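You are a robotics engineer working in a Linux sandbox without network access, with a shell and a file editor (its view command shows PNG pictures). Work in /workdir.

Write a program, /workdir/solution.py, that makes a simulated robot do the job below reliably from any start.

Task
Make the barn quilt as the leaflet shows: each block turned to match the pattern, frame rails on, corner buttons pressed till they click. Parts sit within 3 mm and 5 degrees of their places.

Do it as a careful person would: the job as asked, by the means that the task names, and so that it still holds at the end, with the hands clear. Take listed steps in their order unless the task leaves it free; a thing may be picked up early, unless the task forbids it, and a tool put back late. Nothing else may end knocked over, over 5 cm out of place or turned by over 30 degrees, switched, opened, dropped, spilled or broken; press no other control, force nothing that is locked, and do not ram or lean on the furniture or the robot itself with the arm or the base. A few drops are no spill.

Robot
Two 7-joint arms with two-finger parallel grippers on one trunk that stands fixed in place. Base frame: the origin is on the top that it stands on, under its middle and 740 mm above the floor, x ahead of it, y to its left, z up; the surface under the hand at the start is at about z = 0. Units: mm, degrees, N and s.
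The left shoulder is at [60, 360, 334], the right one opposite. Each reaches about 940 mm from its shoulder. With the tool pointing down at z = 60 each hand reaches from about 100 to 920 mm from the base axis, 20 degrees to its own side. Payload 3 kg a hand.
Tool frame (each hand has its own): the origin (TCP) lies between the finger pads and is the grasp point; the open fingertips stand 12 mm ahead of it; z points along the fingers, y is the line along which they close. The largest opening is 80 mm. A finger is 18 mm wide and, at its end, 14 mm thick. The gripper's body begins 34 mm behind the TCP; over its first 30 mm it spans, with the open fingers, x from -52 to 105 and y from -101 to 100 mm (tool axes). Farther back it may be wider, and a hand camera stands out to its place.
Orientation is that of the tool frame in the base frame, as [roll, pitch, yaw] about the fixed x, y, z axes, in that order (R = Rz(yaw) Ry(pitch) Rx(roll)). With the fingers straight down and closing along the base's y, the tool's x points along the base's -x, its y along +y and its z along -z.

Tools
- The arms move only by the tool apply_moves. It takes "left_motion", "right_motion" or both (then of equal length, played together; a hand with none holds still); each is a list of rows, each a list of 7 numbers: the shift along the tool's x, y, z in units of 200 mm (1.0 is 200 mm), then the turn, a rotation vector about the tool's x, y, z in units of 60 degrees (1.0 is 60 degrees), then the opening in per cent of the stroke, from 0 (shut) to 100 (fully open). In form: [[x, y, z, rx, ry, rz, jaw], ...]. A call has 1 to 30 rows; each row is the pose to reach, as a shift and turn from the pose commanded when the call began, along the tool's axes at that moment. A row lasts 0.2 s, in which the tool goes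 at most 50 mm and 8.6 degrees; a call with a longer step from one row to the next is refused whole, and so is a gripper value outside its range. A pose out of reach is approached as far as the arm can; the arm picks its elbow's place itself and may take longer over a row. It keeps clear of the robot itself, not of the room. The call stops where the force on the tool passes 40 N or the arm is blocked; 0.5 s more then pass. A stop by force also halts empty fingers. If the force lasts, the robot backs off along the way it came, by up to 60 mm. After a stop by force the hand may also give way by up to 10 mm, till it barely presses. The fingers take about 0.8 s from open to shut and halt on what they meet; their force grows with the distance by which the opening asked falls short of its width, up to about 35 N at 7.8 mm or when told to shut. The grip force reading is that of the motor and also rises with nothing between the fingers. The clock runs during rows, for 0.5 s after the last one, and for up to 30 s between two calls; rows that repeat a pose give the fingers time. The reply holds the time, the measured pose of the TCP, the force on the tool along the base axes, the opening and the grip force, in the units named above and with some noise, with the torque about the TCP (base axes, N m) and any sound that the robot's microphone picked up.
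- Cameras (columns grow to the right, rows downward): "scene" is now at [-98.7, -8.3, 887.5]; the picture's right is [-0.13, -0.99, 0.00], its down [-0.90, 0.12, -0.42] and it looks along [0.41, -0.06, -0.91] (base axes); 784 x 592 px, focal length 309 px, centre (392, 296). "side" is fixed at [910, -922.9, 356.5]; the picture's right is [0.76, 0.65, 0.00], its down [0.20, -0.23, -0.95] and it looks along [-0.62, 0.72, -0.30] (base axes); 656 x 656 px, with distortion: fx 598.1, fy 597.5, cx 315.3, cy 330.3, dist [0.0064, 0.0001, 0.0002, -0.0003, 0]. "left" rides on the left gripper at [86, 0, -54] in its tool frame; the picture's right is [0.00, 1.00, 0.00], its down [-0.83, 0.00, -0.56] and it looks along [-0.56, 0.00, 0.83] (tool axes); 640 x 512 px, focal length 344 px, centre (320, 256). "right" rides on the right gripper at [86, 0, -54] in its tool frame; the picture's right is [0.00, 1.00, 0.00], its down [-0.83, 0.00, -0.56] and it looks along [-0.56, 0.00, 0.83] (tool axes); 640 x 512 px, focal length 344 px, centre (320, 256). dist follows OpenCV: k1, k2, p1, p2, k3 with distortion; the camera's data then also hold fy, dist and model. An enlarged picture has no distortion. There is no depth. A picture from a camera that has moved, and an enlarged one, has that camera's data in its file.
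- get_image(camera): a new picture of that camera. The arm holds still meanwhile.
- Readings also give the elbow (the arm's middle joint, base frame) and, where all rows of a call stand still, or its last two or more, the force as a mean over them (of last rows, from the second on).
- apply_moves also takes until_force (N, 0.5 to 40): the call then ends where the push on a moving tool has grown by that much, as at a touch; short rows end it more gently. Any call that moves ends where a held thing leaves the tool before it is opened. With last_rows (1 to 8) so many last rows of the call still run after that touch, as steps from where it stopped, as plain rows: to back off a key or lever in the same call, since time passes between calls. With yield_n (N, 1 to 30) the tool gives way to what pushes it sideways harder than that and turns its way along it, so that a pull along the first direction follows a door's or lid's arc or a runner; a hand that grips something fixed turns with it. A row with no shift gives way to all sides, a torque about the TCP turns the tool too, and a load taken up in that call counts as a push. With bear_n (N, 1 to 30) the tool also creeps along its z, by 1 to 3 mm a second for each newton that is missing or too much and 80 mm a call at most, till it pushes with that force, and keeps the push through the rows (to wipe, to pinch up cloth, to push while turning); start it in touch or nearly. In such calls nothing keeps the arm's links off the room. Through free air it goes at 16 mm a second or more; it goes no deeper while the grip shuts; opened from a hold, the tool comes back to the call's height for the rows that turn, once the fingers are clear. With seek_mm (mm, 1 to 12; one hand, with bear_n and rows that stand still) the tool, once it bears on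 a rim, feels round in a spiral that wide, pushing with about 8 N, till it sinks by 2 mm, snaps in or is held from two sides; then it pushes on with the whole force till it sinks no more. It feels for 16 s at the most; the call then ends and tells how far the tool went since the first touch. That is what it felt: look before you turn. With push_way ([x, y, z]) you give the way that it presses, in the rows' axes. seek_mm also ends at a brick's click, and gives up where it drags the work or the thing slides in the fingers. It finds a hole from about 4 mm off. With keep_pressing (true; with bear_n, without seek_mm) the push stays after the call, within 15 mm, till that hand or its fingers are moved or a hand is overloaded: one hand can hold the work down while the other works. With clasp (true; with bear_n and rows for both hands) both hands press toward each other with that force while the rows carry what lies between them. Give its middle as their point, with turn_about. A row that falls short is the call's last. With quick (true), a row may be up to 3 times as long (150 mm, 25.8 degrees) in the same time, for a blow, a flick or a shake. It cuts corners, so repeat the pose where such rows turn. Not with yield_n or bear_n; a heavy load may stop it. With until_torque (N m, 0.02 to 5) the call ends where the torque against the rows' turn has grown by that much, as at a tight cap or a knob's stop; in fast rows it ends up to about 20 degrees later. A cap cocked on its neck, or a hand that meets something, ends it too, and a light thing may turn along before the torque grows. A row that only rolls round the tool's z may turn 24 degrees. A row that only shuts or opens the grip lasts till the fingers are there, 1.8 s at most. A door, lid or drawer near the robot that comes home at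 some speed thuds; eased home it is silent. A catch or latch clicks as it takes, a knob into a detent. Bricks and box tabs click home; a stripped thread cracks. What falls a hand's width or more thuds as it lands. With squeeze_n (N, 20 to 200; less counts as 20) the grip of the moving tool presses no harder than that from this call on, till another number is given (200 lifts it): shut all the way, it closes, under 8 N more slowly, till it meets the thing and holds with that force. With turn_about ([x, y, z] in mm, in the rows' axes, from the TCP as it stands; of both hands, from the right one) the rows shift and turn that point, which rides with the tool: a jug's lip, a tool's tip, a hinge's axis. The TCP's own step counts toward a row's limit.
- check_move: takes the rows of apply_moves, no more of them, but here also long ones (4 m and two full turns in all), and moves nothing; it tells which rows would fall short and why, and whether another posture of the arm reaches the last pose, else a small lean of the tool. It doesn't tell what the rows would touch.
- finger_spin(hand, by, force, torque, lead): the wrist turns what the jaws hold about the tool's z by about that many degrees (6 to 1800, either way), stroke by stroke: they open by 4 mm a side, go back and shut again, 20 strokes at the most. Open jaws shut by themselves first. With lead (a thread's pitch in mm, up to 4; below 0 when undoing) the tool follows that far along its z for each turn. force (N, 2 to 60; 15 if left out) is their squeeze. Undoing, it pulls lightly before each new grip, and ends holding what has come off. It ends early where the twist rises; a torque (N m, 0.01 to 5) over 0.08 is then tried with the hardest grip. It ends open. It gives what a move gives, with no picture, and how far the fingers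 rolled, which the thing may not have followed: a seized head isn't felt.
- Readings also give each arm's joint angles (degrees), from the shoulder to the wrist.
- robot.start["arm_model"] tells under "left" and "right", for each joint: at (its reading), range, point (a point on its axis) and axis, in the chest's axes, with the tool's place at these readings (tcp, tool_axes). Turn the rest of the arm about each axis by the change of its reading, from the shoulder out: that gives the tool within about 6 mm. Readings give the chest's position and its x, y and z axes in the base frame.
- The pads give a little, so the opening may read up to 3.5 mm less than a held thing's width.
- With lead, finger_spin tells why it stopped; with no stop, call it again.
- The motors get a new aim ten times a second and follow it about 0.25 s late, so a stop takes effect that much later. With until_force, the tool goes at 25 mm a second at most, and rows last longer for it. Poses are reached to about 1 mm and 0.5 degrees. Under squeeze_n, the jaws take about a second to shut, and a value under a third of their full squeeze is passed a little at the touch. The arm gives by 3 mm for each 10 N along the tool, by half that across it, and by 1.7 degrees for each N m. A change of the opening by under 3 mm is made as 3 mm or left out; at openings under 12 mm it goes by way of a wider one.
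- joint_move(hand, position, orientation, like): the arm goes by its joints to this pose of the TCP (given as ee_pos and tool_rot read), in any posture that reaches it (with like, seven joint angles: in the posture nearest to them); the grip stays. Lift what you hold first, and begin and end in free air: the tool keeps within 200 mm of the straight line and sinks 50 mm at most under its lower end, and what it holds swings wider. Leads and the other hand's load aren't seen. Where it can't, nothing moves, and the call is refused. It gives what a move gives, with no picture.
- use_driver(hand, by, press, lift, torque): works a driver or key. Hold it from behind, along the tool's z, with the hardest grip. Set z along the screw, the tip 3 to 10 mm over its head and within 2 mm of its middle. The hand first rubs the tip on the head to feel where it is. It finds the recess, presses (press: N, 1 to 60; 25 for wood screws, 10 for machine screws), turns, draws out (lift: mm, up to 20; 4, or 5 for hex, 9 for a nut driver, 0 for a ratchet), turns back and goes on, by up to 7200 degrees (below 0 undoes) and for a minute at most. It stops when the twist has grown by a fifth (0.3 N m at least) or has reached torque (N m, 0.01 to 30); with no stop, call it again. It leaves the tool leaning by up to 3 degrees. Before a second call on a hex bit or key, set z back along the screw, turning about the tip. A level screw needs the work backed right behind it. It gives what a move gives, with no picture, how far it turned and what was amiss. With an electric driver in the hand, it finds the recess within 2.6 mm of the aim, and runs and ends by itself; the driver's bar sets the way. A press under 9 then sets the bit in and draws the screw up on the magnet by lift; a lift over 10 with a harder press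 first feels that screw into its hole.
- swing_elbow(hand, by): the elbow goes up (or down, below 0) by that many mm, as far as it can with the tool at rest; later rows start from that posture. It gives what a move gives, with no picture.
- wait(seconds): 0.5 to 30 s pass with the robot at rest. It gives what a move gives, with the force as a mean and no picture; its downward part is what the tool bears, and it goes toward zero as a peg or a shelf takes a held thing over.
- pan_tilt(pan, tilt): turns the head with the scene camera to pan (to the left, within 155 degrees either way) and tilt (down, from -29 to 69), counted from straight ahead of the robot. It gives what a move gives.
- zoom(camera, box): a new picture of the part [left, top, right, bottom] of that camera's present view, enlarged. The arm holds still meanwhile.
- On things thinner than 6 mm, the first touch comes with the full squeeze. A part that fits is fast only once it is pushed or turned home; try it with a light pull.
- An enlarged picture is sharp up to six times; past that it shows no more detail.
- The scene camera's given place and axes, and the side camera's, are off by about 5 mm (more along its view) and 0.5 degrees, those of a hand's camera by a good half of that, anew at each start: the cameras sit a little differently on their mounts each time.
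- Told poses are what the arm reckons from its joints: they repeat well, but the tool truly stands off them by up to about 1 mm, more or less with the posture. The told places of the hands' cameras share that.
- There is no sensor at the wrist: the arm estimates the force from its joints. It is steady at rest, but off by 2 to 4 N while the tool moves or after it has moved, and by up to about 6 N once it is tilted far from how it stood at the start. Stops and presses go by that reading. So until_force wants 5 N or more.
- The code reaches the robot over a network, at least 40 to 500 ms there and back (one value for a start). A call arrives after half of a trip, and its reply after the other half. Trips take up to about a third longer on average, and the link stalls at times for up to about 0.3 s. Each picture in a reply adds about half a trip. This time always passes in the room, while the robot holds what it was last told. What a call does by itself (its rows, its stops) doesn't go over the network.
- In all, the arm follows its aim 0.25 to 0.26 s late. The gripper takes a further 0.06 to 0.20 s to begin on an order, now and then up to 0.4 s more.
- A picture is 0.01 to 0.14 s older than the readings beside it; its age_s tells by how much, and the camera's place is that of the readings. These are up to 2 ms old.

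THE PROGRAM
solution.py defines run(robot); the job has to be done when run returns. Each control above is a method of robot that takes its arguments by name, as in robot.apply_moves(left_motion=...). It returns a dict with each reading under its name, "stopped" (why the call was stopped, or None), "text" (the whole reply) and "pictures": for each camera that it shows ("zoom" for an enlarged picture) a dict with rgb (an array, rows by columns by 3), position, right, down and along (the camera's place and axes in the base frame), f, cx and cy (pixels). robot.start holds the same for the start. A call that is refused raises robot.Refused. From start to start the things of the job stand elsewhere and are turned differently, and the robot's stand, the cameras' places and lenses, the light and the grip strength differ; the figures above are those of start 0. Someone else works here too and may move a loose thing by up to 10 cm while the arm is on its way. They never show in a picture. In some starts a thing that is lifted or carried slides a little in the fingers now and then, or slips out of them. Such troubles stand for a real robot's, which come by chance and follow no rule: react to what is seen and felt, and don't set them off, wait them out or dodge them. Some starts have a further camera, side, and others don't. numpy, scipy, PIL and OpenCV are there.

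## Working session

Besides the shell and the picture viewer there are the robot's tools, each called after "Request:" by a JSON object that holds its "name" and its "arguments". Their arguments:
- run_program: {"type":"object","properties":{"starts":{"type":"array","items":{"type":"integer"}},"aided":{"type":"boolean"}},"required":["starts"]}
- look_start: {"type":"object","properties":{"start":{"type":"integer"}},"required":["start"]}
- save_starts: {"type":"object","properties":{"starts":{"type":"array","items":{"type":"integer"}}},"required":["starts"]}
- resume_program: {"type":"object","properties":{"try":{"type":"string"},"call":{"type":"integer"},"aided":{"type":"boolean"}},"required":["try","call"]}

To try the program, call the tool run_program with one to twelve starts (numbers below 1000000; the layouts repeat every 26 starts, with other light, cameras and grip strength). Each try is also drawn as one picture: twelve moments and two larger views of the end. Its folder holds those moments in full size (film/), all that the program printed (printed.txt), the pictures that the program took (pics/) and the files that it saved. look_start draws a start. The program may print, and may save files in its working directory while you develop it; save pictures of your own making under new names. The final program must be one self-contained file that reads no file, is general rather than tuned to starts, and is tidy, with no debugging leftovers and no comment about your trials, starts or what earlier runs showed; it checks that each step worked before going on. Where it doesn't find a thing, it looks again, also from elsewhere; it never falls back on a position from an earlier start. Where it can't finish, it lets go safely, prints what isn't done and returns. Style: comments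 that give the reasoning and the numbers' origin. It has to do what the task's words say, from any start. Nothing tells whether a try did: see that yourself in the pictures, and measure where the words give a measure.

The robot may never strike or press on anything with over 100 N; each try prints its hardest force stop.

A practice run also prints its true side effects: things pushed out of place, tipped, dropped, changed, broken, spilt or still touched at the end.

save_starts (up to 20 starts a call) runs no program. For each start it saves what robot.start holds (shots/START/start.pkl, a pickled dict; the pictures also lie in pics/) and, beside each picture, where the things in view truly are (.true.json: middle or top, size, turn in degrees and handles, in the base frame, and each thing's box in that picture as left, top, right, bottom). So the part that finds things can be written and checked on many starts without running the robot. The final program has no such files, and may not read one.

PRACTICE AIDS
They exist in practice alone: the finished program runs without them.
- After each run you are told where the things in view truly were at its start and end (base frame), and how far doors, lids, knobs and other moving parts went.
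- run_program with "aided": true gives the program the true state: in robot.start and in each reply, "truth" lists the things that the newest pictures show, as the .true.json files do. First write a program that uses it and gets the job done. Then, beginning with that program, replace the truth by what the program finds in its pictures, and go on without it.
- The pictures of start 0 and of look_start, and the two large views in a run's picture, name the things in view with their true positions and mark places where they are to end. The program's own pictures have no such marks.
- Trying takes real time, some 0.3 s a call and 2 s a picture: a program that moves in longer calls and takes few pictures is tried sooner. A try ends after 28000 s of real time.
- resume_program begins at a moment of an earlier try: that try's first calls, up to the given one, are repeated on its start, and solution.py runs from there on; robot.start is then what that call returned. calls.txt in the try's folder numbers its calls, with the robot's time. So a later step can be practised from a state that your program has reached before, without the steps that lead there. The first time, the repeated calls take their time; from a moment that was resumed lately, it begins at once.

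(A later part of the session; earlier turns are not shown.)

```bash
cd /workdir; cat > /tmp/e.py <<'E'
exec(open('/workdir/dev/sub.py').read())
sub('src/g_rig.py','''                self.refused[hand].append(min(poses, key=lambda T: pose_distance(T, tool)))
''','''                self.refused[hand] += [min(poses, key=lambda T: pose_distance(T, tool)), poses[-1]]
''')
s=open('/workdir/dev/fake.py').read()
s=s.replace("(k>0)))[None],8)","(k>0)))[None],8,LOWEST-2,HIGHEST+2)").replace("q,ok=reach(h,q[None],U[None],8)","q,ok=reach(h,q[None],U[None],8,LOWEST-2,HIGHEST+2)")
open('/workdir/dev/fake.py','w').write(s)
E
cat dev/sub.py; python /tmp/e.py; bash dev/build.sh; grep -v -E "held counts|miss |down |press |share " dev/sim/5.txt | head -60 | cut -c1-200 | paste - - 
```

```text
def sub(f,a,b):
    f='/workdir/src/'+f;s=open(f).read();assert s.count(a)==1,(f,s.count(a),a);open(f,'w').write(s.replace(a,b))
2300 solution.py
STEP 1	59 s: the right hand has set a frame rail aside
STEP 2	78 s: the board is slid into easy reach
STEP 3	111 s: a yellow block is in place
STEP 4	142 s: a blue striped block is in place
STEP 5	172 s: a blue striped block is in place
STEP 6	206 s: a blue striped block is in place
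STEP 7	225 s: the right hand has set a blue striped block aside
STEP 8	261 s: a blue striped block is in place
STEP 9	290 s: a red triangle block is in place
STEP 10	325 s: a red triangle block is in place
STEP 11	355 s: a red triangle block is in place
STEP 12	365 s: the right arm can't go the planned way
STEP 13	371 s: the right arm can't go the planned way
STEP 14	404 s: a red triangle block is in place
STEP 15	432 s: a frame rail is in place
STEP 16	461 s: a frame rail is in place
STEP 17	494 s: a frame rail is in place
STEP 18	532 s: a frame rail is in place
STEP 19	561 s: a corner button is in place
STEP 20	588 s: a corner button is in place
STEP 21	619 s: a corner button is in place
STEP 22	652 s: a corner button is in place
inspect [1.0, 1.0, 1.0, 1.0, 1.0, 0.87, 1.0, 1.0, 1.0, 0.96, 1.0, 0.89, 1.0, 1.0, 1.0, 1.0, 1.0]	657 s: the quilt is finishedTraceback (most recent call last):
  File "/tmp/e.py", line 2, in <module>
    sub('src/g_rig.py','''                self.refused[hand].append(min(poses, key=lambda T: pose_distance(T, tool)))
    ~~~^^^^^^^^^^^^^^^^^^^^^^^^^^^^^^^^^^^^^^^^^^^^^^^^^^^^^^^^^^^^^^^^^^^^^^^^^^^^^^^^^^^^^^^^^^^^^^^^^^^^^^^^^^^^^^
    ''','''                self.refused[hand] += [min(poses, key=lambda T: pose_distance(T, tool)), poses[-1]]
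    ^^^^^^^^^^^^^^^^^^^^^^^^^^^^^^^^^^^^^^^^^^^^^^^^^^^^^^^^^^^^^^^^^^^^^^^^^^^^^^^^^^^^^^^^^^^^^^^^^^^^^^^^^^
    ''')
    ^^^^
  File "<string>", line 2, in sub
FileNotFoundError: [Errno 2] No such file or directory: '/workdir/src/src/g_rig.py'
```

```bash
cd /workdir; sed -i "s#sub('src/#sub('#" /tmp/e.py; python /tmp/e.py; bash dev/build.sh; cat > /tmp/t5.py <<'E'
exec(open('/workdir/dev/sim.py').read().split("if __name__")[0])
np.set_printoptions(suppress=True,precision=1,linewidth=200)
job,a=snap(5,19)
_mv=Rig.move
def mv(s,hand,wp,**k):
    print('move',hand,len(wp),wp[-1][:3,3],s.posture(hand),[f.name for f in traceback.extract_stack()[-4:-1]])
    _mv(s,hand,wp,**k)
Rig.move=mv
_sw=Rig.swing
def sw(s,hand,route):
    m=job.motion(hand);q0=s.posture(hand)
    print('swing',q0,why(m,q0,EMPTY_FINGERS))
    for q in route: print('   ',q,why(m,q,EMPTY_FINGERS))
    _sw(s,hand,route);print(s.robot.minclear)
Rig.swing=sw
try: _step(job,*a)
except Setback as e: print(e)
E
python /tmp/t5.py 2>&1 | cut -c1-260 | tail -30
```

```text
2300 solution.py
swing [ -62.7  -72.9   79.3 -171.5   78.    90.3   48.9] {'room': (-28, [-2, -39, 389])}
    [  10.5    8.5    0.  -143.     0.   151.6   55.8] {}
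(-29.4, 533, {'room': (-29, [-15, -47, 414])}, ['sw', 'swing', 'joint_move', 'call', 'joint_move'], [-59, -69, 75, -170, 74, 93, 49], [125, -10, 0, -125, 0, 115, 0])
move right 1 [ 522.8 -273.9   59. ] [  10.5    8.5    0.  -143.     0.   151.6   55.8] ['step', 'place_one', 'take']
move right 4 [ 497.5 -319.8   79. ] [  10.5   24.6    0.  -141.    -0.   165.5   55.8] ['place_one', 'fill', 'carry']
held counts 32 32 32 [-0.1 -0.   0.  -0.   0.2  0. ]
miss [ 0.3  0.4 15.5] grasp [ 0.1  0.  29. ] (np.float64(0.95), array([ 377.2, -291.5,   -0.5]), np.float64(-58.31467818539314))
held counts 24 24 32 [-0.1 -0.   0.  -0.   0.1  0. ]
miss [0.1 0.  0.1] grasp [ 0.1 -0.  28.9] (np.float64(0.9596899224806201), array([ 377.1, -291.5,   -0.5]), np.float64(-58.309623302094224))
down 16.56310171913405 16.577235446830496 [0, 0, 0]
move right 1 [ 497.7 -320.    65.6] [   5.8   18.9   -0.4 -147.4    0.8  166.3   48. ] ['place_one', 'fill', 'let_go']
press 15 0.10000000000000142 [0, 0, 0] True
move right 1 [ 497.1 -320.    65.4] [   5.9   17.1   -0.5 -147.9    0.7  165.    48.1] ['place_one', 'fill', 'press_home']
move right 3 [ 497.  -320.   135.4] [   5.9   15.2   -0.6 -148.3    0.7  163.5   48.1] ['fill', 'press_home', 'rise']
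share 1.0
561 s: a corner button is in place
```

```bash
cd /workdir; sed -i 's/snap(5,19)/snap(5,18)/; s/    _mv(s,hand,wp,\*\*k)/    _mv(s,hand,wp,**k);print("      ->",s.posture(hand),why(job.motion(hand),s.posture(hand),EMPTY_FINGERS))/' /tmp/t5.py; python /tmp/t5.py 2>&1 | cut -c1-260 | tail -30
```

```text
    [-44.2  36.4  10.1 -98.6  11.3 130.4 113.6] {}
(-6.0, 359, {'loadroom': (-6,)}, ['travel', 'swing', 'joint_move', 'call', 'joint_move'], [-22, 11, 102, -164, 64, 161, 90], [125, -10, 0, -125, 0, 115, 0])
move right 1 [ 616.2 -713.9   52.4] [-44.2  36.4  10.1 -98.6  11.3 130.4 113.6] ['step', 'place_one', 'take']
      -> [-43.8  44.    9.8 -97.3  11.3 136.5 112.3] {}
move right 27 [ 302.3 -338.1   72.4] [-43.6  47.5   9.7 -96.   11.2 138.8 111.7] ['place_one', 'fill', 'carry']
      -> [ -54.8  -11.1   66.8 -173.5   57.6  151.    59.1] {}
held counts 63 64 70 [-0.1  0.   0.2 -0.   0.2 -0. ]
miss [ 0.7  0.2 15.2] grasp [-0.  -0.1 22.4] (np.float64(0.8144192256341789), array([ 377.1, -292.1,   -0.1]), np.float64(-58.284152579384006))
held counts 67 69 70 [-0.1  0.   0.1  0.   0.2 -0. ]
miss [0.1 0.1 0.2] grasp [-0.  -0.  22.4] (np.float64(0.8827893175074184), array([ 377.2, -292.1,   -0.1]), np.float64(-58.29663630311735))
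down 35.08525525844905 25.432325556128124 [0, 0, 0]
move right 1 [ 302.7 -338.1   57.5] [ -66.3   -1.5   75.4 -173.5   50.7  160.2   62.3] ['place_one', 'fill', 'lower_in']
      -> [ -66.3   -1.5   75.4 -173.5   50.7  160.2   62.3] {}
held counts 67 69 70 [-0.1  0.   0.1  0.   0.2 -0. ]
miss [0.1 0.1 0.3] grasp [-0.  -0.  22.4] (np.float64(0.8824404761904762), array([ 377.2, -292.1,   -0.1]), np.float64(-58.29666646918363))
down 35.10224009518639 25.450101052964257 [0, 0, 0]
seek 
move right 1 [ 302.7 -338.1   57.5] [ -66.3   -1.5   75.4 -173.5   50.7  160.2   62.3] ['place_one', 'fill', 'lower_in']
      -> [ -66.3   -1.5   75.4 -173.5   50.7  160.2   62.3] {}
move right 1 [ 302.7 -338.1   57.5] [ -66.3   -1.5   75.4 -173.5   50.7  160.2   62.3] ['place_one', 'fill', 'lower_in']
      -> [ -66.3   -1.5   75.4 -173.5   50.7  160.2   62.3] {}
held counts 67 69 70 [-0.   0.   0.1  0.   0.1 -0. ]
miss [0.1 0.1 0.3] grasp [-0.  -0.  22.4] (np.float64(0.8824404761904762), array([ 377.2, -292.1,   -0.1]), np.float64(-58.29687870225778))
down 35.11857294060175 25.46744516509174 [0, 0, 0]
seek 
move right 1 [ 302.7 -338.1   57.5] [ -66.3   -1.5   75.4 -173.5   50.7  160.2   62.3] ['place_one', 'fill', 'lower_in']
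      -> [ -66.3   -1.5   75.4 -173.5   50.7  160.2   62.3] {}
move right 1 [ 302.7 -338.1   57.5] [ -66.3   -1.5   75.4 -173.5   50.7  160.2   62.3] ['place_one', 'fill', 'lower_in']
      -> [ -66.3   -1.5   75.4 -173.5   50.7  160.2   62.3] {}
the frame rail does not go into its place
```

```bash
cd /workdir; cat > /tmp/e.py <<'E'
exec(open('/workdir/dev/sub.py').read())
sub('f_plan.py','''    def settle(self, guesses, goals, load):
        """The postures that guesses lead to at goal poses, and their awkwardness, which grows
        near a margin or a joint's stop and with a twisted forearm, where the robot's control
        parts from this model; it is infinite where the pose can't be taken."""
        q, arrived = reach(self.hand, guesses, goals, 25)
        clearance, slack = self.gaps(q, load).min(-1), np.minimum(q - LOWEST, HIGHEST - q).min(1)
        cost = np.maximum(15 - clearance, 0) / 5 + np.maximum(6 - slack, 0) / 2 + np.maximum(np.abs(q[:, 4]) - 75, 0) / 15
        return q, np.where(arrived & (clearance > 0), cost, np.inf)
''','''    def awkwardness(self, q, load):
        """Grows to 3 at a margin or a joint's stop, and with a twisted forearm: there the robot's
        control parts from this model.  It is infinite past a margin."""
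        clearance, slack = self.gaps(q, load).min(-1), np.minimum(q - LOWEST, HIGHEST - q).min(-1)
        cost = np.maximum(15 - clearance, 0) / 5 + np.maximum(6 - slack, 0) / 2 + np.maximum(np.abs(q[..., 4]) - 75, 0) / 15
        return np.where(clearance > 0, cost, np.inf)

    def settle(self, guesses, goals, load):
        """The postures that guesses lead to at goal poses, and their awkwardness."""
        q, arrived = reach(self.hand, guesses, goals, 25)
        return q, np.where(arrived, self.awkwardness(q, load), np.inf)
''')
sub('f_plan.py','''def plan_transfer(motion, ground, parts, goals, aside, posture):
    """The simplest way to bring one of these like parts to one of the goals, which are
    (pose, cost, place), for an arm that now stands in a given posture; or None."""''','''def plan_transfer(motion, ground, parts, goals, aside, posture, worst):
    """The simplest way to bring one of these like parts to one of the goals, which are
    (pose, cost, place), for an arm that now stands in a given posture; or None.  At the goal
    the arm's awkwardness may not pass worst."""''')
sub('f_plan.py','''        total = costs[i, j] + awkward + effort(postures, take_postures[i]) / 100
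''','''        total = np.where(awkward <= worst, costs[i, j] + awkward + effort(postures, take_postures[i]) / 100, np.inf)
''')
sub('f_plan.py','''            if way and motion.way_out(way[1], way[0][-1], fingers):
                return Plan(motion.hand, part,''','''            if way and motion.awkwardness(way[1], fingers) <= worst and motion.way_out(way[1], way[0][-1], fingers):
                return Plan(motion.hand, part,''')
sub('i_job.py','''        return plan_transfer(self.motion(hand), ground, parts, goals, aside, self.rig.posture(hand))
''','''        # Setting a part aside to grip it anew is better than straining; if that didn't help, anything goes.
        worst = 2.5 if self.idle < 2 else np.inf
        return plan_transfer(self.motion(hand), ground, parts, goals, aside, self.rig.posture(hand), worst)
''')
sub('i_job.py','''        self.board_goal = []      # where the board is to be slid, once that has been chosen
''','''        self.board_goal = []      # where the board is to be slid, once that has been chosen
        self.idle = 0             # the steps since a part was last placed
''')
sub('i_job.py','''        idle, fewest = 0, len(self.to_do())
        while idle < PATIENCE:''','''        fewest = len(self.to_do())
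        while self.idle < PATIENCE:''')
sub('i_job.py','''            idle = 0 if len(self.to_do()) < fewest else idle + 1
''','''            self.idle = 0 if len(self.to_do()) < fewest else self.idle + 1
''')
E
python /tmp/e.py; bash dev/build.sh; timeout 570 bash dev/par.sh 3 5 6 12
```

```text
2307 solution.py
5 OK t=650 cpu=36 e=0.6 (-6.0, 360, {'loadroom': (-6,)}, ['travel', 'swing', 'joint_move', 'call', 'joint_move'], [-22, 11, 102, -164, 64, 161, 90], [125, -10, 0, -125, 0, 115, 0])  Rf, SLIDE, Rb, #12 right arm can't go planned way 
3 OK t=697 cpu=43 e=1.0   SLIDE, Rb, #8 board is not where it was, Rr, Rf 
6 OK t=626 cpu=27 e=0.5   Rc, SLIDE, Rf 
12 OK t=739 cpu=36 e=0.5  ['short'] Rc, SLIDE, Rb, #8 right hand fell short of its aim: , Rr, Rf 
```

```bash
cd /workdir; cat dev/load.py dev/lay.py; cat dev/troubles.py; python - <<'E'
import pickle
c=pickle.load(open('/workdir/runs/010_start0/calls.pkl','rb'))
print([t for t in c[0][2]['truth']][:3])
E
```

```text
import glob,pickle,json,time,sys
_src=''.join(open(f).read() for f in sorted(glob.glob('/workdir/src/[a-z]_*.py')))
open('/workdir/dev/_all.py','w').write(_src)
exec(compile(_src,'/workdir/dev/_all.py','exec'))
np.set_printoptions(suppress=True,precision=2,linewidth=180)
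PAL=np.array([(200,160,120),(255,255,255),(40,90,150),(0,220,240),(0,0,220),(220,40,0),(0,160,0),(40,40,40)],np.uint8)
def postures(r): return {h:np.array(r[h+'_joint angles'])*SIGNS[h]+ZEROS[h] for h in SIGNS}
def canvas(v,labels=False):
    im=v.rgb[:,:,::-1].astype(np.uint8).copy()
    if labels: return PAL[v.labels]
    im[v.labels==UNSEEN]//=2;return im
def draw(im,v,P,col=(255,0,255)):
    l=v.local(P);l=l[l[:,2]>10]
    if len(l)>2: cv2.polylines(im,[cv2.convexHull(np.int32(v.pixels(l)*8))],True,col,1,shift=3)
def sheet(ims,cols,out='/workdir/dev/a.png',sc=1):
    ims=[cv2.resize(a,None,fx=sc,fy=sc,interpolation=cv2.INTER_AREA) for a in ims]
    H=max(a.shape[0] for a in ims);W=max(a.shape[1] for a in ims)
    ims=[cv2.copyMakeBorder(a,0,H-a.shape[0],0,W-a.shape[1],0) for a in ims]
    while len(ims)%cols: ims.append(ims[0]*0)
    cv2.imwrite(out,np.vstack([np.hstack(ims[k:k+cols]) for k in range(0,len(ims),cols)]))
import pickle,json,numpy as np,cv2
def things(i):
    s=pickle.load(open(f'/workdir/shots/{i}/start.pkl','rb'))
    th={}
    for c in s['pictures']:
        for t in json.load(open(f'/workdir/shots/{i}/pics/000_{c}.true.json'))['things']:
            th[(t['name'],tuple(t['centre']))]=t
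    return list(th.values())
if __name__=='__main__':
    ims=[]
    k=0.33
    for i in range(26):
        im=np.full((290,390,3),255,np.uint8)
        P=lambda x,y:(int(170-y*k),int(250-x*k))
        for y in (360,-360):
            cv2.circle(im,P(60,y),int(90*k),(150,150,150),-1); cv2.circle(im,P(60,y),int(271*k),(200,200,200),1);cv2.circle(im,P(60,y),int(790*k),(200,200,200),1)
        cv2.circle(im,P(0,0),int(50*k),(0,0,0),-1)
        out=[]
        for t in things(i):
            c=np.array(t['centre'][:2]);a=np.radians(t['yaw']);R=np.array([[np.cos(a),-np.sin(a)],[np.sin(a),np.cos(a)]])
            pts=[P(*(c+R@(np.array(t['size'][:2])/2*s))) for s in ([1,1],[1,-1],[-1,-1],[-1,1])]
            col={'q':(30,80,140),'y':(0,200,220),'b':(255,0,0),'r':(0,0,255),'g':(0,140,0),'w':(100,100,100)}[t['name'][0]]
            cv2.fillPoly(im,[np.array(pts)],col)
            if t['name'][0] in 'qg': out.append((t['name'][0],int(np.hypot(*(c-[60,-360]))),int(np.hypot(*(c-[60,360])))))
        print(i,out)
        cv2.putText(im,str(i),(5,20),0,0.7,(0,0,0),2); cv2.rectangle(im,(0,0),(389,289),(0,0,0))
        ims.append(im)
    while len(ims)%5: ims.append(ims[0]*0)
    cv2.imwrite('dev/a.png',np.vstack([np.hstack(ims[k:k+5]) for k in range(0,len(ims),5)]))

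class Trouble:
    """random slips, slides and moved things for the stand-in robot"""
    def __init__(t,seed): t.rng=np.random.default_rng(seed);t.n=0
    def __call__(t,s,h):
        if s.held[h] and s.held[h][0] is not s.board and s.held[h][0].T[2,3]>30:
            u=t.rng.uniform()
            if u<.012 and t.n<3:
                t.n+=1;p=s.held[h][0];s.drop(h);s.w[h]=.2;return True
            if u<.03:
                p,G=s.held[h];s.held[h]=(p,shift(t.rng.uniform(-2,2),0,t.rng.uniform(0,2))@turn(1,t.rng.uniform(-3,3))@G)
        return False
[{'name': 'quilt backing board', 'centre': [338.0, -248.0, 14.0], 'size': [200.0, 200.0, 28.0], 'yaw': -35.0, 'tilt': 0, 'foot_top_z': [0.0, 28.0]}, {'name': 'yellow block', 'centre': [171.0, -59.0, 10.0], 'size': [49.0, 49.0, 20.0], 'yaw': -43.0, 'tilt': 0, 'foot_top_z': [0.0, 20.0]}, {'name': 'blue striped block', 'centre': [154.0, -164.0, 10.0], 'size': [49.0, 49.0, 20.0], 'yaw': 79.0, 'tilt': 0, 'foot_top_z': [0.0, 20.0]}]
```

```bash
cd /workdir; bash dev/build.sh; python dev/mkdrop.py 1 "0:2,1.0,0;6,0.5,25;14,0.9,0" "2:10,0.85,10;13,0.3,30" "8:0,0.9,0;9,0.5,20;16,0.85,20" "7:4,0.85,0;8,0.9,0;12,0.95,0"; python -c "
import ast;ast.parse(open('solution.py').read())"; tail -25 solution.py | head -4 | cut -c1-200; (nohup sh -c 'bash dev/par.sh $(seq 0 25) > dev/batchA.txt; TROUBLE=1 bash dev/par.sh $(seq 0 25) > dev/batchB.txt' >/dev/null 2>&1 &)
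```

```text
2307 solution.py
DROP_SEED = 1

# dev harness: in some layouts, parts are let fall on purpose to exercise the recovery
_rng = np.random.default_rng(DROP_SEED); _carry = Handler.carry; _todo = []; _inner = _run
```

Request:
{"name": "run_program", "arguments": {"starts": [27,29,26,28,31,43,34,33], "aided": true}}

```text
start 27: the program ran to its end; ended at 365 s after 245 calls; force stops 0; side effects: none; picture: runs/012_start27/film.png
truly, at the start (base frame, mm): quilt backing board middle [367.0, -204.0, 14.0], turned -39.0 degrees; yellow block middle [158.0, -43.0, 10.0], turned -42.0 degrees; blue striped block middle [147.0, -183.0, 10.0], turned 83.0 degrees; blue striped block middle [119.0, 42.0, 10.0], turned -47.0 degrees; blue striped block middle [211.0, 21.0, 10.0], turned 131.0 degrees; blue striped block middle [30.0, -187.0, 10.0], turned -134.0 degrees; red triangle block middle [168.0, 98.0, 10.0], turned 141.0 degrees; red triangle block middle [79.0, -96.0, 10.0], turned -63.0 degrees; red triangle block middle [212.0, -132.0, 10.0], turned -147.0 degrees; red triangle block middle [260.0, -49.0, 10.0], turned 28.0 degrees; green frame rail middle [379.0, -422.0, 10.0], turned 62.0 degrees; green frame rail middle [486.0, -407.0, 10.0], turned 46.0 degrees; green frame rail middle [488.0, -470.0, 10.0], turned 50.0 degrees; green frame rail middle [556.0, -545.0, 10.0], turned 35.0 degrees; white corner button middle [491.0, -285.0, 16.0], turned -34.0 degrees; white corner button middle [600.0, -252.0, 16.0], turned -36.0 degrees
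truly, at the end (base frame, mm): quilt backing board middle [367.0, -204.0, 14.0], turned -39.0 degrees; yellow block middle [367.0, -204.0, 22.0], turned -129.0 degrees; blue striped block middle [406.0, -235.0, 22.0], turned 51.0 degrees; blue striped block middle [335.0, -243.0, 22.0], turned -39.0 degrees; blue striped block middle [398.0, -165.0, 22.0], turned 141.0 degrees; blue striped block middle [30.0, -187.0, 10.0], turned -134.0 degrees; red triangle block middle [168.0, 98.0, 10.0], turned 141.0 degrees; red triangle block middle [79.0, -96.0, 10.0], turned -63.0 degrees; red triangle block middle [212.0, -132.0, 10.0], turned -147.0 degrees; red triangle block middle [260.0, -49.0, 10.0], turned 28.0 degrees; green frame rail middle [379.0, -422.0, 10.0], turned 62.0 degrees; green frame rail middle [486.0, -407.0, 10.0], turned 46.0 degrees; green frame rail middle [488.0, -470.0, 10.0], turned 50.0 degrees; green frame rail middle [556.0, -545.0, 10.0], turned 35.0 degrees; white corner button middle [491.0, -285.0, 16.0], turned -34.0 degrees; white corner button middle [600.0, -252.0, 16.0], turned -36.0 degrees
real 1447 cpu 85

start 29: the program ran to its end; ended at 2272 s after 1417 calls; force stops 0; side effects: none; picture: runs/012_start29/film.png
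truly, at the start (base frame, mm): quilt backing board middle [249.0, -124.0, 14.0], turned -94.0 degrees; yellow block middle [296.0, 146.0, 10.0], turned -97.0 degrees; blue striped block middle [212.0, 84.0, 10.0], turned 11.0 degrees; blue striped block middle [304.0, 279.0, 10.0], turned -122.0 degrees; blue striped block middle [425.0, 160.0, 10.0], turned 59.0 degrees; blue striped block middle [124.0, 247.0, 10.0], turned -149.0 degrees; red triangle block middle [513.0, 216.0, 10.0], turned 124.0 degrees; red triangle block middle [90.0, 142.0, 10.0], turned -80.0 degrees; red triangle block middle [294.0, 64.0, 10.0], turned 179.0 degrees; red triangle block middle [426.0, 35.0, 10.0], turned 5.0 degrees; green frame rail middle [226.0, -281.0, 10.0], turned 3.0 degrees; green frame rail middle [253.0, -337.0, 10.0], turned -5.0 degrees; green frame rail middle [226.0, -388.0, 10.0], turned 1.0 degrees; green frame rail middle [172.0, -460.0, 10.0], turned 15.0 degrees; white corner button middle [337.0, -288.0, 16.0], turned -71.0 degrees; white corner button middle [431.0, -319.0, 16.0], turned -76.0 degrees
truly, at the end (base frame, mm): quilt backing board middle [146.0, 10.0, 14.0], turned -85.0 degrees; yellow block middle [146.0, 10.0, 22.0], turned -85.0 degrees; blue striped block middle [195.0, 15.0, 22.0], turned 95.0 degrees; blue striped block middle [96.0, 5.0, 22.0], turned -85.0 degrees; blue striped block middle [141.0, 60.0, 22.0], turned -175.0 degrees; blue striped block middle [150.0, -40.0, 22.0], turned 5.0 degrees; red triangle block middle [91.0, 55.0, 22.0], turned -85.0 degrees; red triangle block middle [101.0, -44.0, 22.0], turned 5.0 degrees; red triangle block middle [190.0, 65.0, 22.0], turned -175.0 degrees; red triangle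 block middle [200.0, -35.0, 22.0], turned 96.0 degrees; green frame rail middle [154.0, -77.0, 22.0], turned 6.0 degrees; green frame rail middle [137.0, 97.0, 22.0], turned 6.0 degrees; green frame rail middle [233.0, 18.0, 22.0], turned 95.0 degrees; green frame rail middle [383.0, 118.0, 10.0], turned 90.0 degrees; white corner button middle [349.0, -275.0, 16.0], turned -87.0 degrees; white corner button middle [431.0, -319.0, 16.0], turned -76.0 degrees
real 12084 cpu 79

start 26: the program ran to its end; ended at 1260 s after 675 calls; force stops 2, the hardest at 43 N; side effects: none; picture: runs/012_start26/film.png
truly, at the start (base frame, mm): quilt backing board middle [338.0, -248.0, 14.0], turned -35.0 degrees; yellow block middle [171.0, -59.0, 10.0], turned -43.0 degrees; blue striped block middle [154.0, -164.0, 10.0], turned 79.0 degrees; blue striped block middle [98.0, 26.0, 10.0], turned -53.0 degrees; blue striped block middle [227.0, 41.0, 10.0], turned 130.0 degrees; blue striped block middle [35.0, -182.0, 10.0], turned -131.0 degrees; red triangle block middle [186.0, 136.0, 10.0], turned 135.0 degrees; red triangle block middle [92.0, -100.0, 10.0], turned -58.0 degrees; red triangle block middle [253.0, -95.0, 10.0], turned -133.0 degrees; red triangle block middle [311.0, -40.0, 10.0], turned 36.0 degrees; green frame rail middle [456.0, -373.0, 10.0], turned 47.0 degrees; green frame rail middle [481.0, -415.0, 10.0], turned 48.0 degrees; green frame rail middle [520.0, -467.0, 10.0], turned 39.0 degrees; green frame rail middle [585.0, -511.0, 10.0], turned 67.0 degrees; white corner button middle [525.0, -229.0, 16.0], turned -39.0 degrees; white corner button middle [577.0, -311.0, 16.0], turned -40.0 degrees
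truly, at the end (base frame, mm): quilt backing board middle [367.0, -232.0, 14.0], turned -35.0 degrees; yellow block middle [367.0, -232.0, 22.0], turned -35.0 degrees; blue striped block middle [407.0, -261.0, 22.0], turned 55.0 degrees; blue striped block middle [338.0, -273.0, 22.0], turned -35.0 degrees; blue striped block middle [395.0, -192.0, 22.0], turned 145.0 degrees; blue striped block middle [326.0, -203.0, 22.0], turned -125.0 degrees; red triangle block middle [186.0, 136.0, 10.0], turned 135.0 degrees; red triangle block middle [92.0, -100.0, 10.0], turned -58.0 degrees; red triangle block middle [354.0, -163.0, 22.0], turned -125.0 degrees; red triangle block middle [247.0, -96.0, 10.0], turned 82.0 degrees; green frame rail middle [456.0, -373.0, 10.0], turned 47.0 degrees; green frame rail middle [481.0, -415.0, 10.0], turned 48.0 degrees; green frame rail middle [520.0, -467.0, 10.0], turned 39.0 degrees; green frame rail middle [585.0, -511.0, 10.0], turned 67.0 degrees; white corner button middle [525.0, -229.0, 16.0], turned -39.0 degrees; white corner button middle [577.0, -311.0, 16.0], turned -40.0 degrees
real 4412 cpu 147

start 28: the program ran to its end; ended at 773 s after 472 calls; force stops 0; side effects: none; picture: runs/012_start28/film.png
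truly, at the start (base frame, mm): quilt backing board middle [246.0, -206.0, 14.0], turned -70.0 degrees; yellow block middle [303.0, 64.0, 10.0], turned -78.0 degrees; blue striped block middle [143.0, -30.0, 10.0], turned -7.0 degrees; blue striped block middle [285.0, 153.0, 10.0], turned -109.0 degrees; blue striped block middle [438.0, 59.0, 10.0], turned 119.0 degrees; blue striped block middle [120.0, 74.0, 10.0], turned 154.0 degrees; red triangle block middle [370.0, 146.0, 10.0], turned 114.0 degrees; red triangle block middle [208.0, 44.0, 10.0], turned -90.0 degrees; red triangle block middle [245.0, -31.0, 10.0], turned 163.0 degrees; red triangle block middle [337.0, -13.0, 10.0], turned -22.0 degrees; green frame rail middle [263.0, -374.0, 10.0], turned 7.0 degrees; green frame rail middle [257.0, -437.0, 10.0], turned 3.0 degrees; green frame rail middle [238.0, -498.0, 10.0], turned 4.0 degrees; green frame rail middle [248.0, -571.0, 10.0], turned 2.0 degrees; white corner button middle [417.0, -359.0, 16.0], turned -88.0 degrees; white corner button middle [436.0, -434.0, 16.0], turned -109.0 degrees
truly, at the end (base frame, mm): quilt backing board middle [246.0, -206.0, 14.0], turned -70.0 degrees; yellow block middle [303.0, 64.0, 10.0], turned -78.0 degrees; blue striped block middle [143.0, -30.0, 10.0], turned -7.0 degrees; blue striped block middle [285.0, 153.0, 10.0], turned -109.0 degrees; blue striped block middle [438.0, 59.0, 10.0], turned 119.0 degrees; blue striped block middle [120.0, 74.0, 10.0], turned 154.0 degrees; red triangle block middle [370.0, 146.0, 10.0], turned 114.0 degrees; red triangle block middle [208.0, 44.0, 10.0], turned -90.0 degrees; red triangle block middle [245.0, -31.0, 10.0], turned 163.0 degrees; red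 triangle block middle [337.0, -13.0, 10.0], turned -22.0 degrees; green frame rail middle [263.0, -374.0, 10.0], turned 7.0 degrees; green frame rail middle [257.0, -437.0, 10.0], turned 3.0 degrees; green frame rail middle [238.0, -498.0, 10.0], turned 4.0 degrees; green frame rail middle [248.0, -571.0, 10.0], turned 2.0 degrees; white corner button middle [417.0, -359.0, 16.0], turned -88.0 degrees; white corner button middle [436.0, -434.0, 16.0], turned -109.0 degrees
real 2477 cpu 73

start 31: the program ran to its end; ended at 730 s after 539 calls; force stops 0; side effects: none; picture: runs/012_start31/film.png
truly, at the start (base frame, mm): quilt backing board middle [301.0, -247.0, 14.0], turned -46.0 degrees; yellow block middle [184.0, -35.0, 10.0], turned -40.0 degrees; blue striped block middle [158.0, -174.0, 10.0], turned 53.0 degrees; blue striped block middle [85.0, 42.0, 10.0], turned -62.0 degrees; blue striped block middle [224.0, 26.0, 10.0], turned 124.0 degrees; blue striped block middle [20.0, -159.0, 10.0], turned -109.0 degrees; red triangle block middle [202.0, 144.0, 10.0], turned 168.0 degrees; red triangle block middle [75.0, -65.0, 10.0], turned -28.0 degrees; red triangle block middle [207.0, -123.0, 10.0], turned -131.0 degrees; red triangle block middle [299.0, -28.0, 10.0], turned 41.0 degrees; green frame rail middle [401.0, -391.0, 10.0], turned 68.0 degrees; green frame rail middle [493.0, -412.0, 10.0], turned 49.0 degrees; green frame rail middle [529.0, -448.0, 10.0], turned 42.0 degrees; green frame rail middle [578.0, -524.0, 10.0], turned 52.0 degrees; white corner button middle [454.0, -184.0, 16.0], turned -20.0 degrees; white corner button middle [523.0, -274.0, 16.0], turned -68.0 degrees
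truly, at the end (base frame, mm): quilt backing board middle [361.0, -217.0, 14.0], turned -45.0 degrees; yellow block middle [361.0, -217.0, 22.0], turned -45.0 degrees; blue striped block middle [396.0, -252.0, 22.0], turned 45.0 degrees; blue striped block middle [325.0, -252.0, 22.0], turned -46.0 degrees; blue striped block middle [397.0, -182.0, 22.0], turned 134.0 degrees; blue striped block middle [326.0, -181.0, 22.0], turned -135.0 degrees; red triangle block middle [361.0, -146.0, 22.0], turned -135.0 degrees; red triangle block middle [361.0, -288.0, 22.0], turned 45.0 degrees; red triangle block middle [290.0, -216.0, 22.0], turned -46.0 degrees; red triangle block middle [432.0, -217.0, 22.0], turned 135.0 degrees; green frame rail middle [422.0, -279.0, 22.0], turned 45.0 degrees; green frame rail middle [299.0, -278.0, 22.0], turned -45.0 degrees; green frame rail middle [300.0, -155.0, 22.0], turned 45.0 degrees; green frame rail middle [423.0, -155.0, 22.0], turned 135.0 degrees; white corner button middle [237.0, -216.0, 28.0], turned 148.0 degrees; white corner button middle [485.0, -218.0, 28.0], turned -56.0 degrees
real 2790 cpu 34

start 43: the program ran to its end; ended at 732 s after 547 calls; force stops 0; side effects: none; picture: runs/012_start43/film.png
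truly, at the start (base frame, mm): quilt backing board middle [241.0, -108.0, 14.0], turned -71.0 degrees; yellow block middle [301.0, 143.0, 10.0], turned -75.0 degrees; blue striped block middle [173.0, 79.0, 10.0], turned 27.0 degrees; blue striped block middle [287.0, 279.0, 10.0], turned -105.0 degrees; blue striped block middle [472.0, 145.0, 10.0], turned 85.0 degrees; blue striped block middle [137.0, 253.0, 10.0], turned 176.0 degrees; red triangle block middle [489.0, 246.0, 10.0], turned 79.0 degrees; red triangle block middle [175.0, 178.0, 10.0], turned -72.0 degrees; red triangle block middle [287.0, 66.0, 10.0], turned 172.0 degrees; red triangle block middle [384.0, 93.0, 10.0], turned 28.0 degrees; green frame rail middle [256.0, -269.0, 10.0], turned 2.0 degrees; green frame rail middle [208.0, -328.0, 10.0], turned 0.0 degrees; green frame rail middle [268.0, -397.0, 10.0], turned -7.0 degrees; green frame rail middle [217.0, -489.0, 10.0], turned -16.0 degrees; white corner button middle [392.0, -269.0, 16.0], turned -119.0 degrees; white corner button middle [342.0, -320.0, 16.0], turned -98.0 degrees
truly, at the end (base frame, mm): quilt backing board middle [271.0, -93.0, 14.0], turned -71.0 degrees; yellow block middle [271.0, -93.0, 22.0], turned -72.0 degrees; blue striped block middle [318.0, -76.0, 22.0], turned 109.0 degrees; blue striped block middle [255.0, -45.0, 22.0], turned -161.0 degrees; blue striped block middle [287.0, -140.0, 22.0], turned 19.0 degrees; blue striped block middle [224.0, -109.0, 22.0], turned -71.0 degrees; red triangle block middle [240.0, -156.0, 22.0], turned 19.0 degrees; red triangle block middle [207.0, -61.0, 22.0], turned -71.0 degrees; red triangle block middle [302.0, -29.0, 22.0], turned -161.0 degrees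; red triangle block middle [334.0, -124.0, 22.0], turned 109.0 degrees; green frame rail middle [299.0, -175.0, 22.0], turned 19.0 degrees; green frame rail middle [188.0, -121.0, 22.0], turned 109.0 degrees; green frame rail middle [243.0, -10.0, 22.0], turned 19.0 degrees; green frame rail middle [354.0, -64.0, 22.0], turned 109.0 degrees; white corner button middle [382.0, -147.0, 28.0], turned -103.0 degrees; white corner button middle [160.0, -38.0, 28.0], turned -83.0 degrees
real 2962 cpu 36

start 34: the program ran to its end; ended at 1492 s after 966 calls; force stops 1, the hardest at 40 N; side effects: none; picture: runs/012_start34/film.png
truly, at the start (base frame, mm): quilt backing board middle [300.0, -243.0, 14.0], turned -43.0 degrees; yellow block middle [170.0, -34.0, 10.0], turned -28.0 degrees; blue striped block middle [148.0, -191.0, 10.0], turned 49.0 degrees; blue striped block middle [106.0, 53.0, 10.0], turned -55.0 degrees; blue striped block middle [232.0, 33.0, 10.0], turned 109.0 degrees; blue striped block middle [-17.0, -106.0, 10.0], turned -162.0 degrees; red triangle block middle [272.0, 149.0, 10.0], turned 149.0 degrees; red triangle block middle [105.0, -82.0, 10.0], turned -23.0 degrees; red triangle block middle [222.0, -103.0, 10.0], turned -122.0 degrees; red triangle block middle [310.0, -14.0, 10.0], turned 24.0 degrees; green frame rail middle [359.0, -431.0, 10.0], turned 61.0 degrees; green frame rail middle [479.0, -415.0, 10.0], turned 38.0 degrees; green frame rail middle [492.0, -494.0, 10.0], turned 40.0 degrees; green frame rail middle [548.0, -547.0, 10.0], turned 39.0 degrees; white corner button middle [578.0, -258.0, 16.0], turned -72.0 degrees; white corner button middle [472.0, -345.0, 16.0], turned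 -80.0 degrees
truly, at the end (base frame, mm): quilt backing board middle [360.0, -214.0, 14.0], turned -43.0 degrees; yellow block middle [360.0, -214.0, 22.0], turned -44.0 degrees; blue striped block middle [397.0, -248.0, 22.0], turned 47.0 degrees; blue striped block middle [324.0, -180.0, 22.0], turned -133.0 degrees; blue striped block middle [395.0, -178.0, 22.0], turned 137.0 degrees; blue striped block middle [326.0, -251.0, 22.0], turned -43.0 degrees; red triangle block middle [358.0, -144.0, 22.0], turned -133.0 degrees; red triangle block middle [290.0, -216.0, 22.0], turned -43.0 degrees; red triangle block middle [362.0, -285.0, 22.0], turned 47.0 degrees; red triangle block middle [431.0, -212.0, 22.0], turned 137.0 degrees; green frame rail middle [297.0, -154.0, 22.0], turned 46.0 degrees; green frame rail middle [300.0, -278.0, 22.0], turned 137.0 degrees; green frame rail middle [424.0, -274.0, 22.0], turned 47.0 degrees; green frame rail middle [420.0, -151.0, 22.0], turned 137.0 degrees; white corner button middle [237.0, -218.0, 28.0], turned -99.0 degrees; white corner button middle [357.0, -90.0, 28.0], turned -30.0 degrees
real 5390 cpu 117

start 33: the program ran to its end; ended at 1169 s after 781 calls; force stops 0; side effects: none; picture: runs/012_start33/film.png
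truly, at the start (base frame, mm): quilt backing board middle [294.0, -103.0, 14.0], turned -81.0 degrees; yellow block middle [287.0, 142.0, 10.0], turned -97.0 degrees; blue striped block middle [160.0, 75.0, 10.0], turned 7.0 degrees; blue striped block middle [310.0, 288.0, 10.0], turned -88.0 degrees; blue striped block middle [382.0, 154.0, 10.0], turned 65.0 degrees; blue striped block middle [168.0, 269.0, 10.0], turned -137.0 degrees; red triangle block middle [472.0, 238.0, 10.0], turned 88.0 degrees; red triangle block middle [114.0, 153.0, 10.0], turned -120.0 degrees; red triangle block middle [294.0, 56.0, 10.0], turned -173.0 degrees; red triangle block middle [458.0, 68.0, 10.0], turned 12.0 degrees; green frame rail middle [242.0, -279.0, 10.0], turned 2.0 degrees; green frame rail middle [223.0, -336.0, 10.0], turned -9.0 degrees; green frame rail middle [250.0, -390.0, 10.0], turned 0.0 degrees; green frame rail middle [246.0, -472.0, 10.0], turned 2.0 degrees; white corner button middle [385.0, -263.0, 16.0], turned -68.0 degrees; white corner button middle [431.0, -291.0, 16.0], turned -104.0 degrees
truly, at the end (base frame, mm): quilt backing board middle [295.0, -102.0, 14.0], turned -81.0 degrees; yellow block middle [295.0, -102.0, 22.0], turned -81.0 degrees; blue striped block middle [302.0, -152.0, 22.0], turned 9.0 degrees; blue striped block middle [287.0, -53.0, 22.0], turned -171.0 degrees; blue striped block middle [344.0, -95.0, 22.0], turned 99.0 degrees; blue striped block middle [245.0, -110.0, 22.0], turned -81.0 degrees; red triangle block middle [238.0, -61.0, 22.0], turned -81.0 degrees; red triangle block middle [253.0, -159.0, 22.0], turned 9.0 degrees; red triangle block middle [336.0, -45.0, 22.0], turned -171.0 degrees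; red triangle block middle [352.0, -144.0, 22.0], turned 99.0 degrees; green frame rail middle [281.0, -16.0, 22.0], turned 9.0 degrees; green frame rail middle [208.0, -116.0, 22.0], turned 99.0 degrees; green frame rail middle [381.0, -89.0, 22.0], turned 99.0 degrees; green frame rail middle [308.0, -189.0, 22.0], turned 9.0 degrees; white corner button middle [394.0, -175.0, 28.0], turned -61.0 degrees; white corner button middle [368.0, -3.0, 28.0], turned -65.0 degrees
real 4295 cpu 68
```

```bash
cd /workdir; cat dev/f.sh; for s in 27 28 31 43; do echo "== $s"; grep -v -E "held counts|miss |down |press |share " runs/012_start$s/log.txt | grep -v "is in place" | cut -c1-170 | head -34; done
```

```text
f () 
{ 
    awk -F'[][]' -v a=$2 -v b=$3 '$2>=a && $2<=b' runs/$1/log.txt | sed -E 's/([0-9]\.[0-9]{2})[0-9]+/\1/g; s/stopped in row [0-9]+ \(right hand\): //; s/"the force on the tool changed.*//' | cut -c1-170
}
== 27
[0] DROPS []
[6] 9 s: the left arm did not come to its posture
[148] 223 s: the fingers met something on the way down
[164] worth 0.892487701350571 0.8381351706213122 [(0.94, 1)]
[164] stray blue striped block (array([  29.2, -187.3,   -0.3]), 0.5381263871597232, 135.88555820839073)
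[167] REFUSED joint_move it found no way there; nothing moved
[168] REFUSED joint_move it found no way there; nothing moved
[170] REFUSED joint_move it found no way there; nothing moved
[170] 259 s: the robot refused: it found no way there; nothing moved
[172] REFUSED joint_move it found no way there; nothing moved
[174] REFUSED joint_move it found no way there; nothing moved
[175] REFUSED joint_move it found no way there; nothing moved
[175] 262 s: the robot refused: it found no way there; nothing moved
[177] REFUSED joint_move it found no way there; nothing moved
[178] REFUSED joint_move it found no way there; nothing moved
[180] REFUSED joint_move it found no way there; nothing moved
[180] 267 s: the robot refused: it found no way there; nothing moved
[181] REFUSED joint_move it found no way there; nothing moved
[182] REFUSED joint_move it found no way there; nothing moved
[184] REFUSED joint_move it found no way there; nothing moved
[184] 271 s: the robot refused: it found no way there; nothing moved
[185] REFUSED joint_move it found no way there; nothing moved
[186] REFUSED joint_move it found no way there; nothing moved
[187] REFUSED joint_move it found no way there; nothing moved
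[187] 271 s: the robot refused: it found no way there; nothing moved
[188] REFUSED joint_move it found no way there; nothing moved
[189] REFUSED joint_move it found no way there; nothing moved
[191] REFUSED joint_move it found no way there; nothing moved
[191] 277 s: the robot refused: it found no way there; nothing moved
[195] REFUSED joint_move it found no way there; nothing moved
[197] REFUSED joint_move it found no way there; nothing moved
[199] REFUSED joint_move it found no way there; nothing moved
[199] 289 s: the robot refused: it found no way there; nothing moved
[200] REFUSED joint_move it found no way there; nothing moved
== 28
[0] DROPS [(10.0, 0.85, 10.0), (13.0, 0.3, 30.0)]
[30] 52 s: the right camera did not find the board
[53] 88 s: the right camera did not find the board
[76] 124 s: the right camera did not find the board
[100] 162 s: the right camera did not find the board
[123] 200 s: the right camera did not find the board
[146] 237 s: the right camera did not find the board
[169] 274 s: the right camera did not find the board
[192] 310 s: the right camera did not find the board
[215] 350 s: the right camera did not find the board
[238] 388 s: the right camera did not find the board
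[261] 424 s: the right camera did not find the board
[285] 462 s: the right camera did not find the board
[308] 499 s: the right camera did not find the board
[331] 535 s: the right camera did not find the board
[354] 572 s: the right camera did not find the board
[377] 610 s: the right camera did not find the board
[400] 649 s: the right camera did not find the board
[423] 687 s: the right camera did not find the board
[446] 725 s: the right camera did not find the board
[469] 764 s: the right camera did not find the board
[472] 773 s: not done: 1 x yellow block, 4 x blue striped block, 4 x red triangle block, 4 x frame rail, 4 x corner button
== 31
[0] DROPS []
[40] 60 s: the thing is not where it was
[59] 81 s: the board is slid into easy reach
[181] 244 s: the right hand has set a blue striped block aside
[539] inspect [1.0, 1.0, 1.0, 1.0, 1.0, 1.0, 1.0, 1.0, 1.0, 0.98, 1.0, 0.98, 1.0, 1.0, 1.0, 1.0, 1.0]
[539] 730 s: the quilt is finished
== 43
[0] DROPS []
[48] 63 s: the board is slid into easy reach
[173] 231 s: the right hand has set a blue striped block aside
[183] 245 s: the right arm can't go the planned way
[193] 254 s: the right arm can't go the planned way
[547] inspect [1.0, 1.0, 1.0, 1.0, 1.0, 1.0, 1.0, 1.0, 1.0, 1.0, 1.0, 1.0, 1.0, 1.0, 1.0, 1.0, 1.0]
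[547] 732 s: the quilt is finished
```

```bash
cd /workdir; cut -c1-200 dev/batchA.txt; echo; cut -c1-220 dev/batchB.txt | grep -v " OK "
```

```text
0 OK t=689 cpu=32 e=0.3   SLIDE, Rb, Rb, Rr 
2 OK t=596 cpu=25 e=0.4   SLIDE 
3 OK t=697 cpu=38 e=1.0   SLIDE, Rb, #8 board is not where it was, Rr, Rf 
4 OK t=614 cpu=24 e=0.5   SLIDE, Rf 
5 OK t=650 cpu=32 e=0.6 (-6.0, 360, {'loadroom': (-6,)}, ['travel', 'swing', 'joint_move', 'call', 'joint_move'], [-22, 11, 102, -164, 64, 161, 90], [125, -10, 0, -125, 0, 115, 0])  Rf, SLIDE, Rb, #12
1 FAIL4 t=257 cpu=177 e=0.3   Rb, #6 no blue striped block can be reach, #24 not done: 1 x blue striped block,  
6 OK t=626 cpu=29 e=0.5   Rc, SLIDE, Rf 
7 OK t=608 cpu=24 e=0.4   Rb, Rf 
9 OK t=751 cpu=41 e=0.7   SLIDE, Rb, Rb, #7 thing is not where it was, Rb, Rb, Rr 
10 OK t=646 cpu=37 e=0.4   Rr, Rr, SLIDE 
11 OK t=692 cpu=38 e=0.6   Rr, Rr, SLIDE, Rb, Rf 
12 OK t=739 cpu=46 e=0.5  ['short'] Rc, SLIDE, Rb, #8 right hand fell short of its aim: , Rr, Rf 
8 FAIL4 t=284 cpu=213 e=0.5   SLIDE, Rb, #7 no blue striped block can be reach, #25 not done: 1 x blue striped block,  
13 OK t=723 cpu=44 e=0.5 (-6.0, 408, {'room': (3, [38, -7, 203]), 'loadroom': (-5,)}, ['travel', 'swing', 'joint_move', 'call', 'joint_move'], [81, -5, 5, -166, 90, 155, 83], [125, -10, 0, -125, 0, 11
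14 OK t=705 cpu=37 e=0.7  ['fell corner button 4->0'] SLIDE, Rb, Rr, Rc 
15 OK t=839 cpu=46 e=0.6   Ry, Rr, Rr, SLIDE, Rb, Rf, Rf, Rf, Rc 
16 OK t=675 cpu=32 e=1.4   #3 right arm can't go planned way, Rb, Rb, Rb 
17 OK t=650 cpu=28 e=0.4   SLIDE, Rb, #15 right arm can't go planned way, Rf 
18 OK t=665 cpu=32 e=1.0   Rb, Rb, #15 right arm can't go planned way, Rf 
20 OK t=602 cpu=26 e=1.1   Rb 
19 OK t=710 cpu=73 e=0.4   SLIDE, #5 there is no way for right arm, Lb, Rr 
21 OK t=857 cpu=52 e=0.4   Ry, Rb, Rr, Rr, SLIDE, Rb, Rr, Rf 
22 OK t=707 cpu=51 e=0.6   Rr, Rr, SLIDE, Rr, Rf 
23 OK t=689 cpu=48 e=0.6  ['short'] SLIDE, #4 right hand fell short of its aim: , Rb, Rb, Rb 
24 OK t=723 cpu=48 e=0.2   Rr, Rr, SLIDE, Rb, Rf 
25 OK t=680 cpu=44 e=0.6   Rf, SLIDE, Rb, Rb 

1 FAIL4 t=312 cpu=308 e=0.7  ['fell blue striped block 37->0', 'fell blue striped block 50->0'] #3 a part has slipped out of fingers, Rb, #8 no blue striped block can be reach, #26 not done: 1 x blue striped block,  
8 FAIL4 t=279 cpu=221 e=1.4   SLIDE, Rb, #7 no blue striped block can be reach, #25 not done: 1 x blue striped block,  
```

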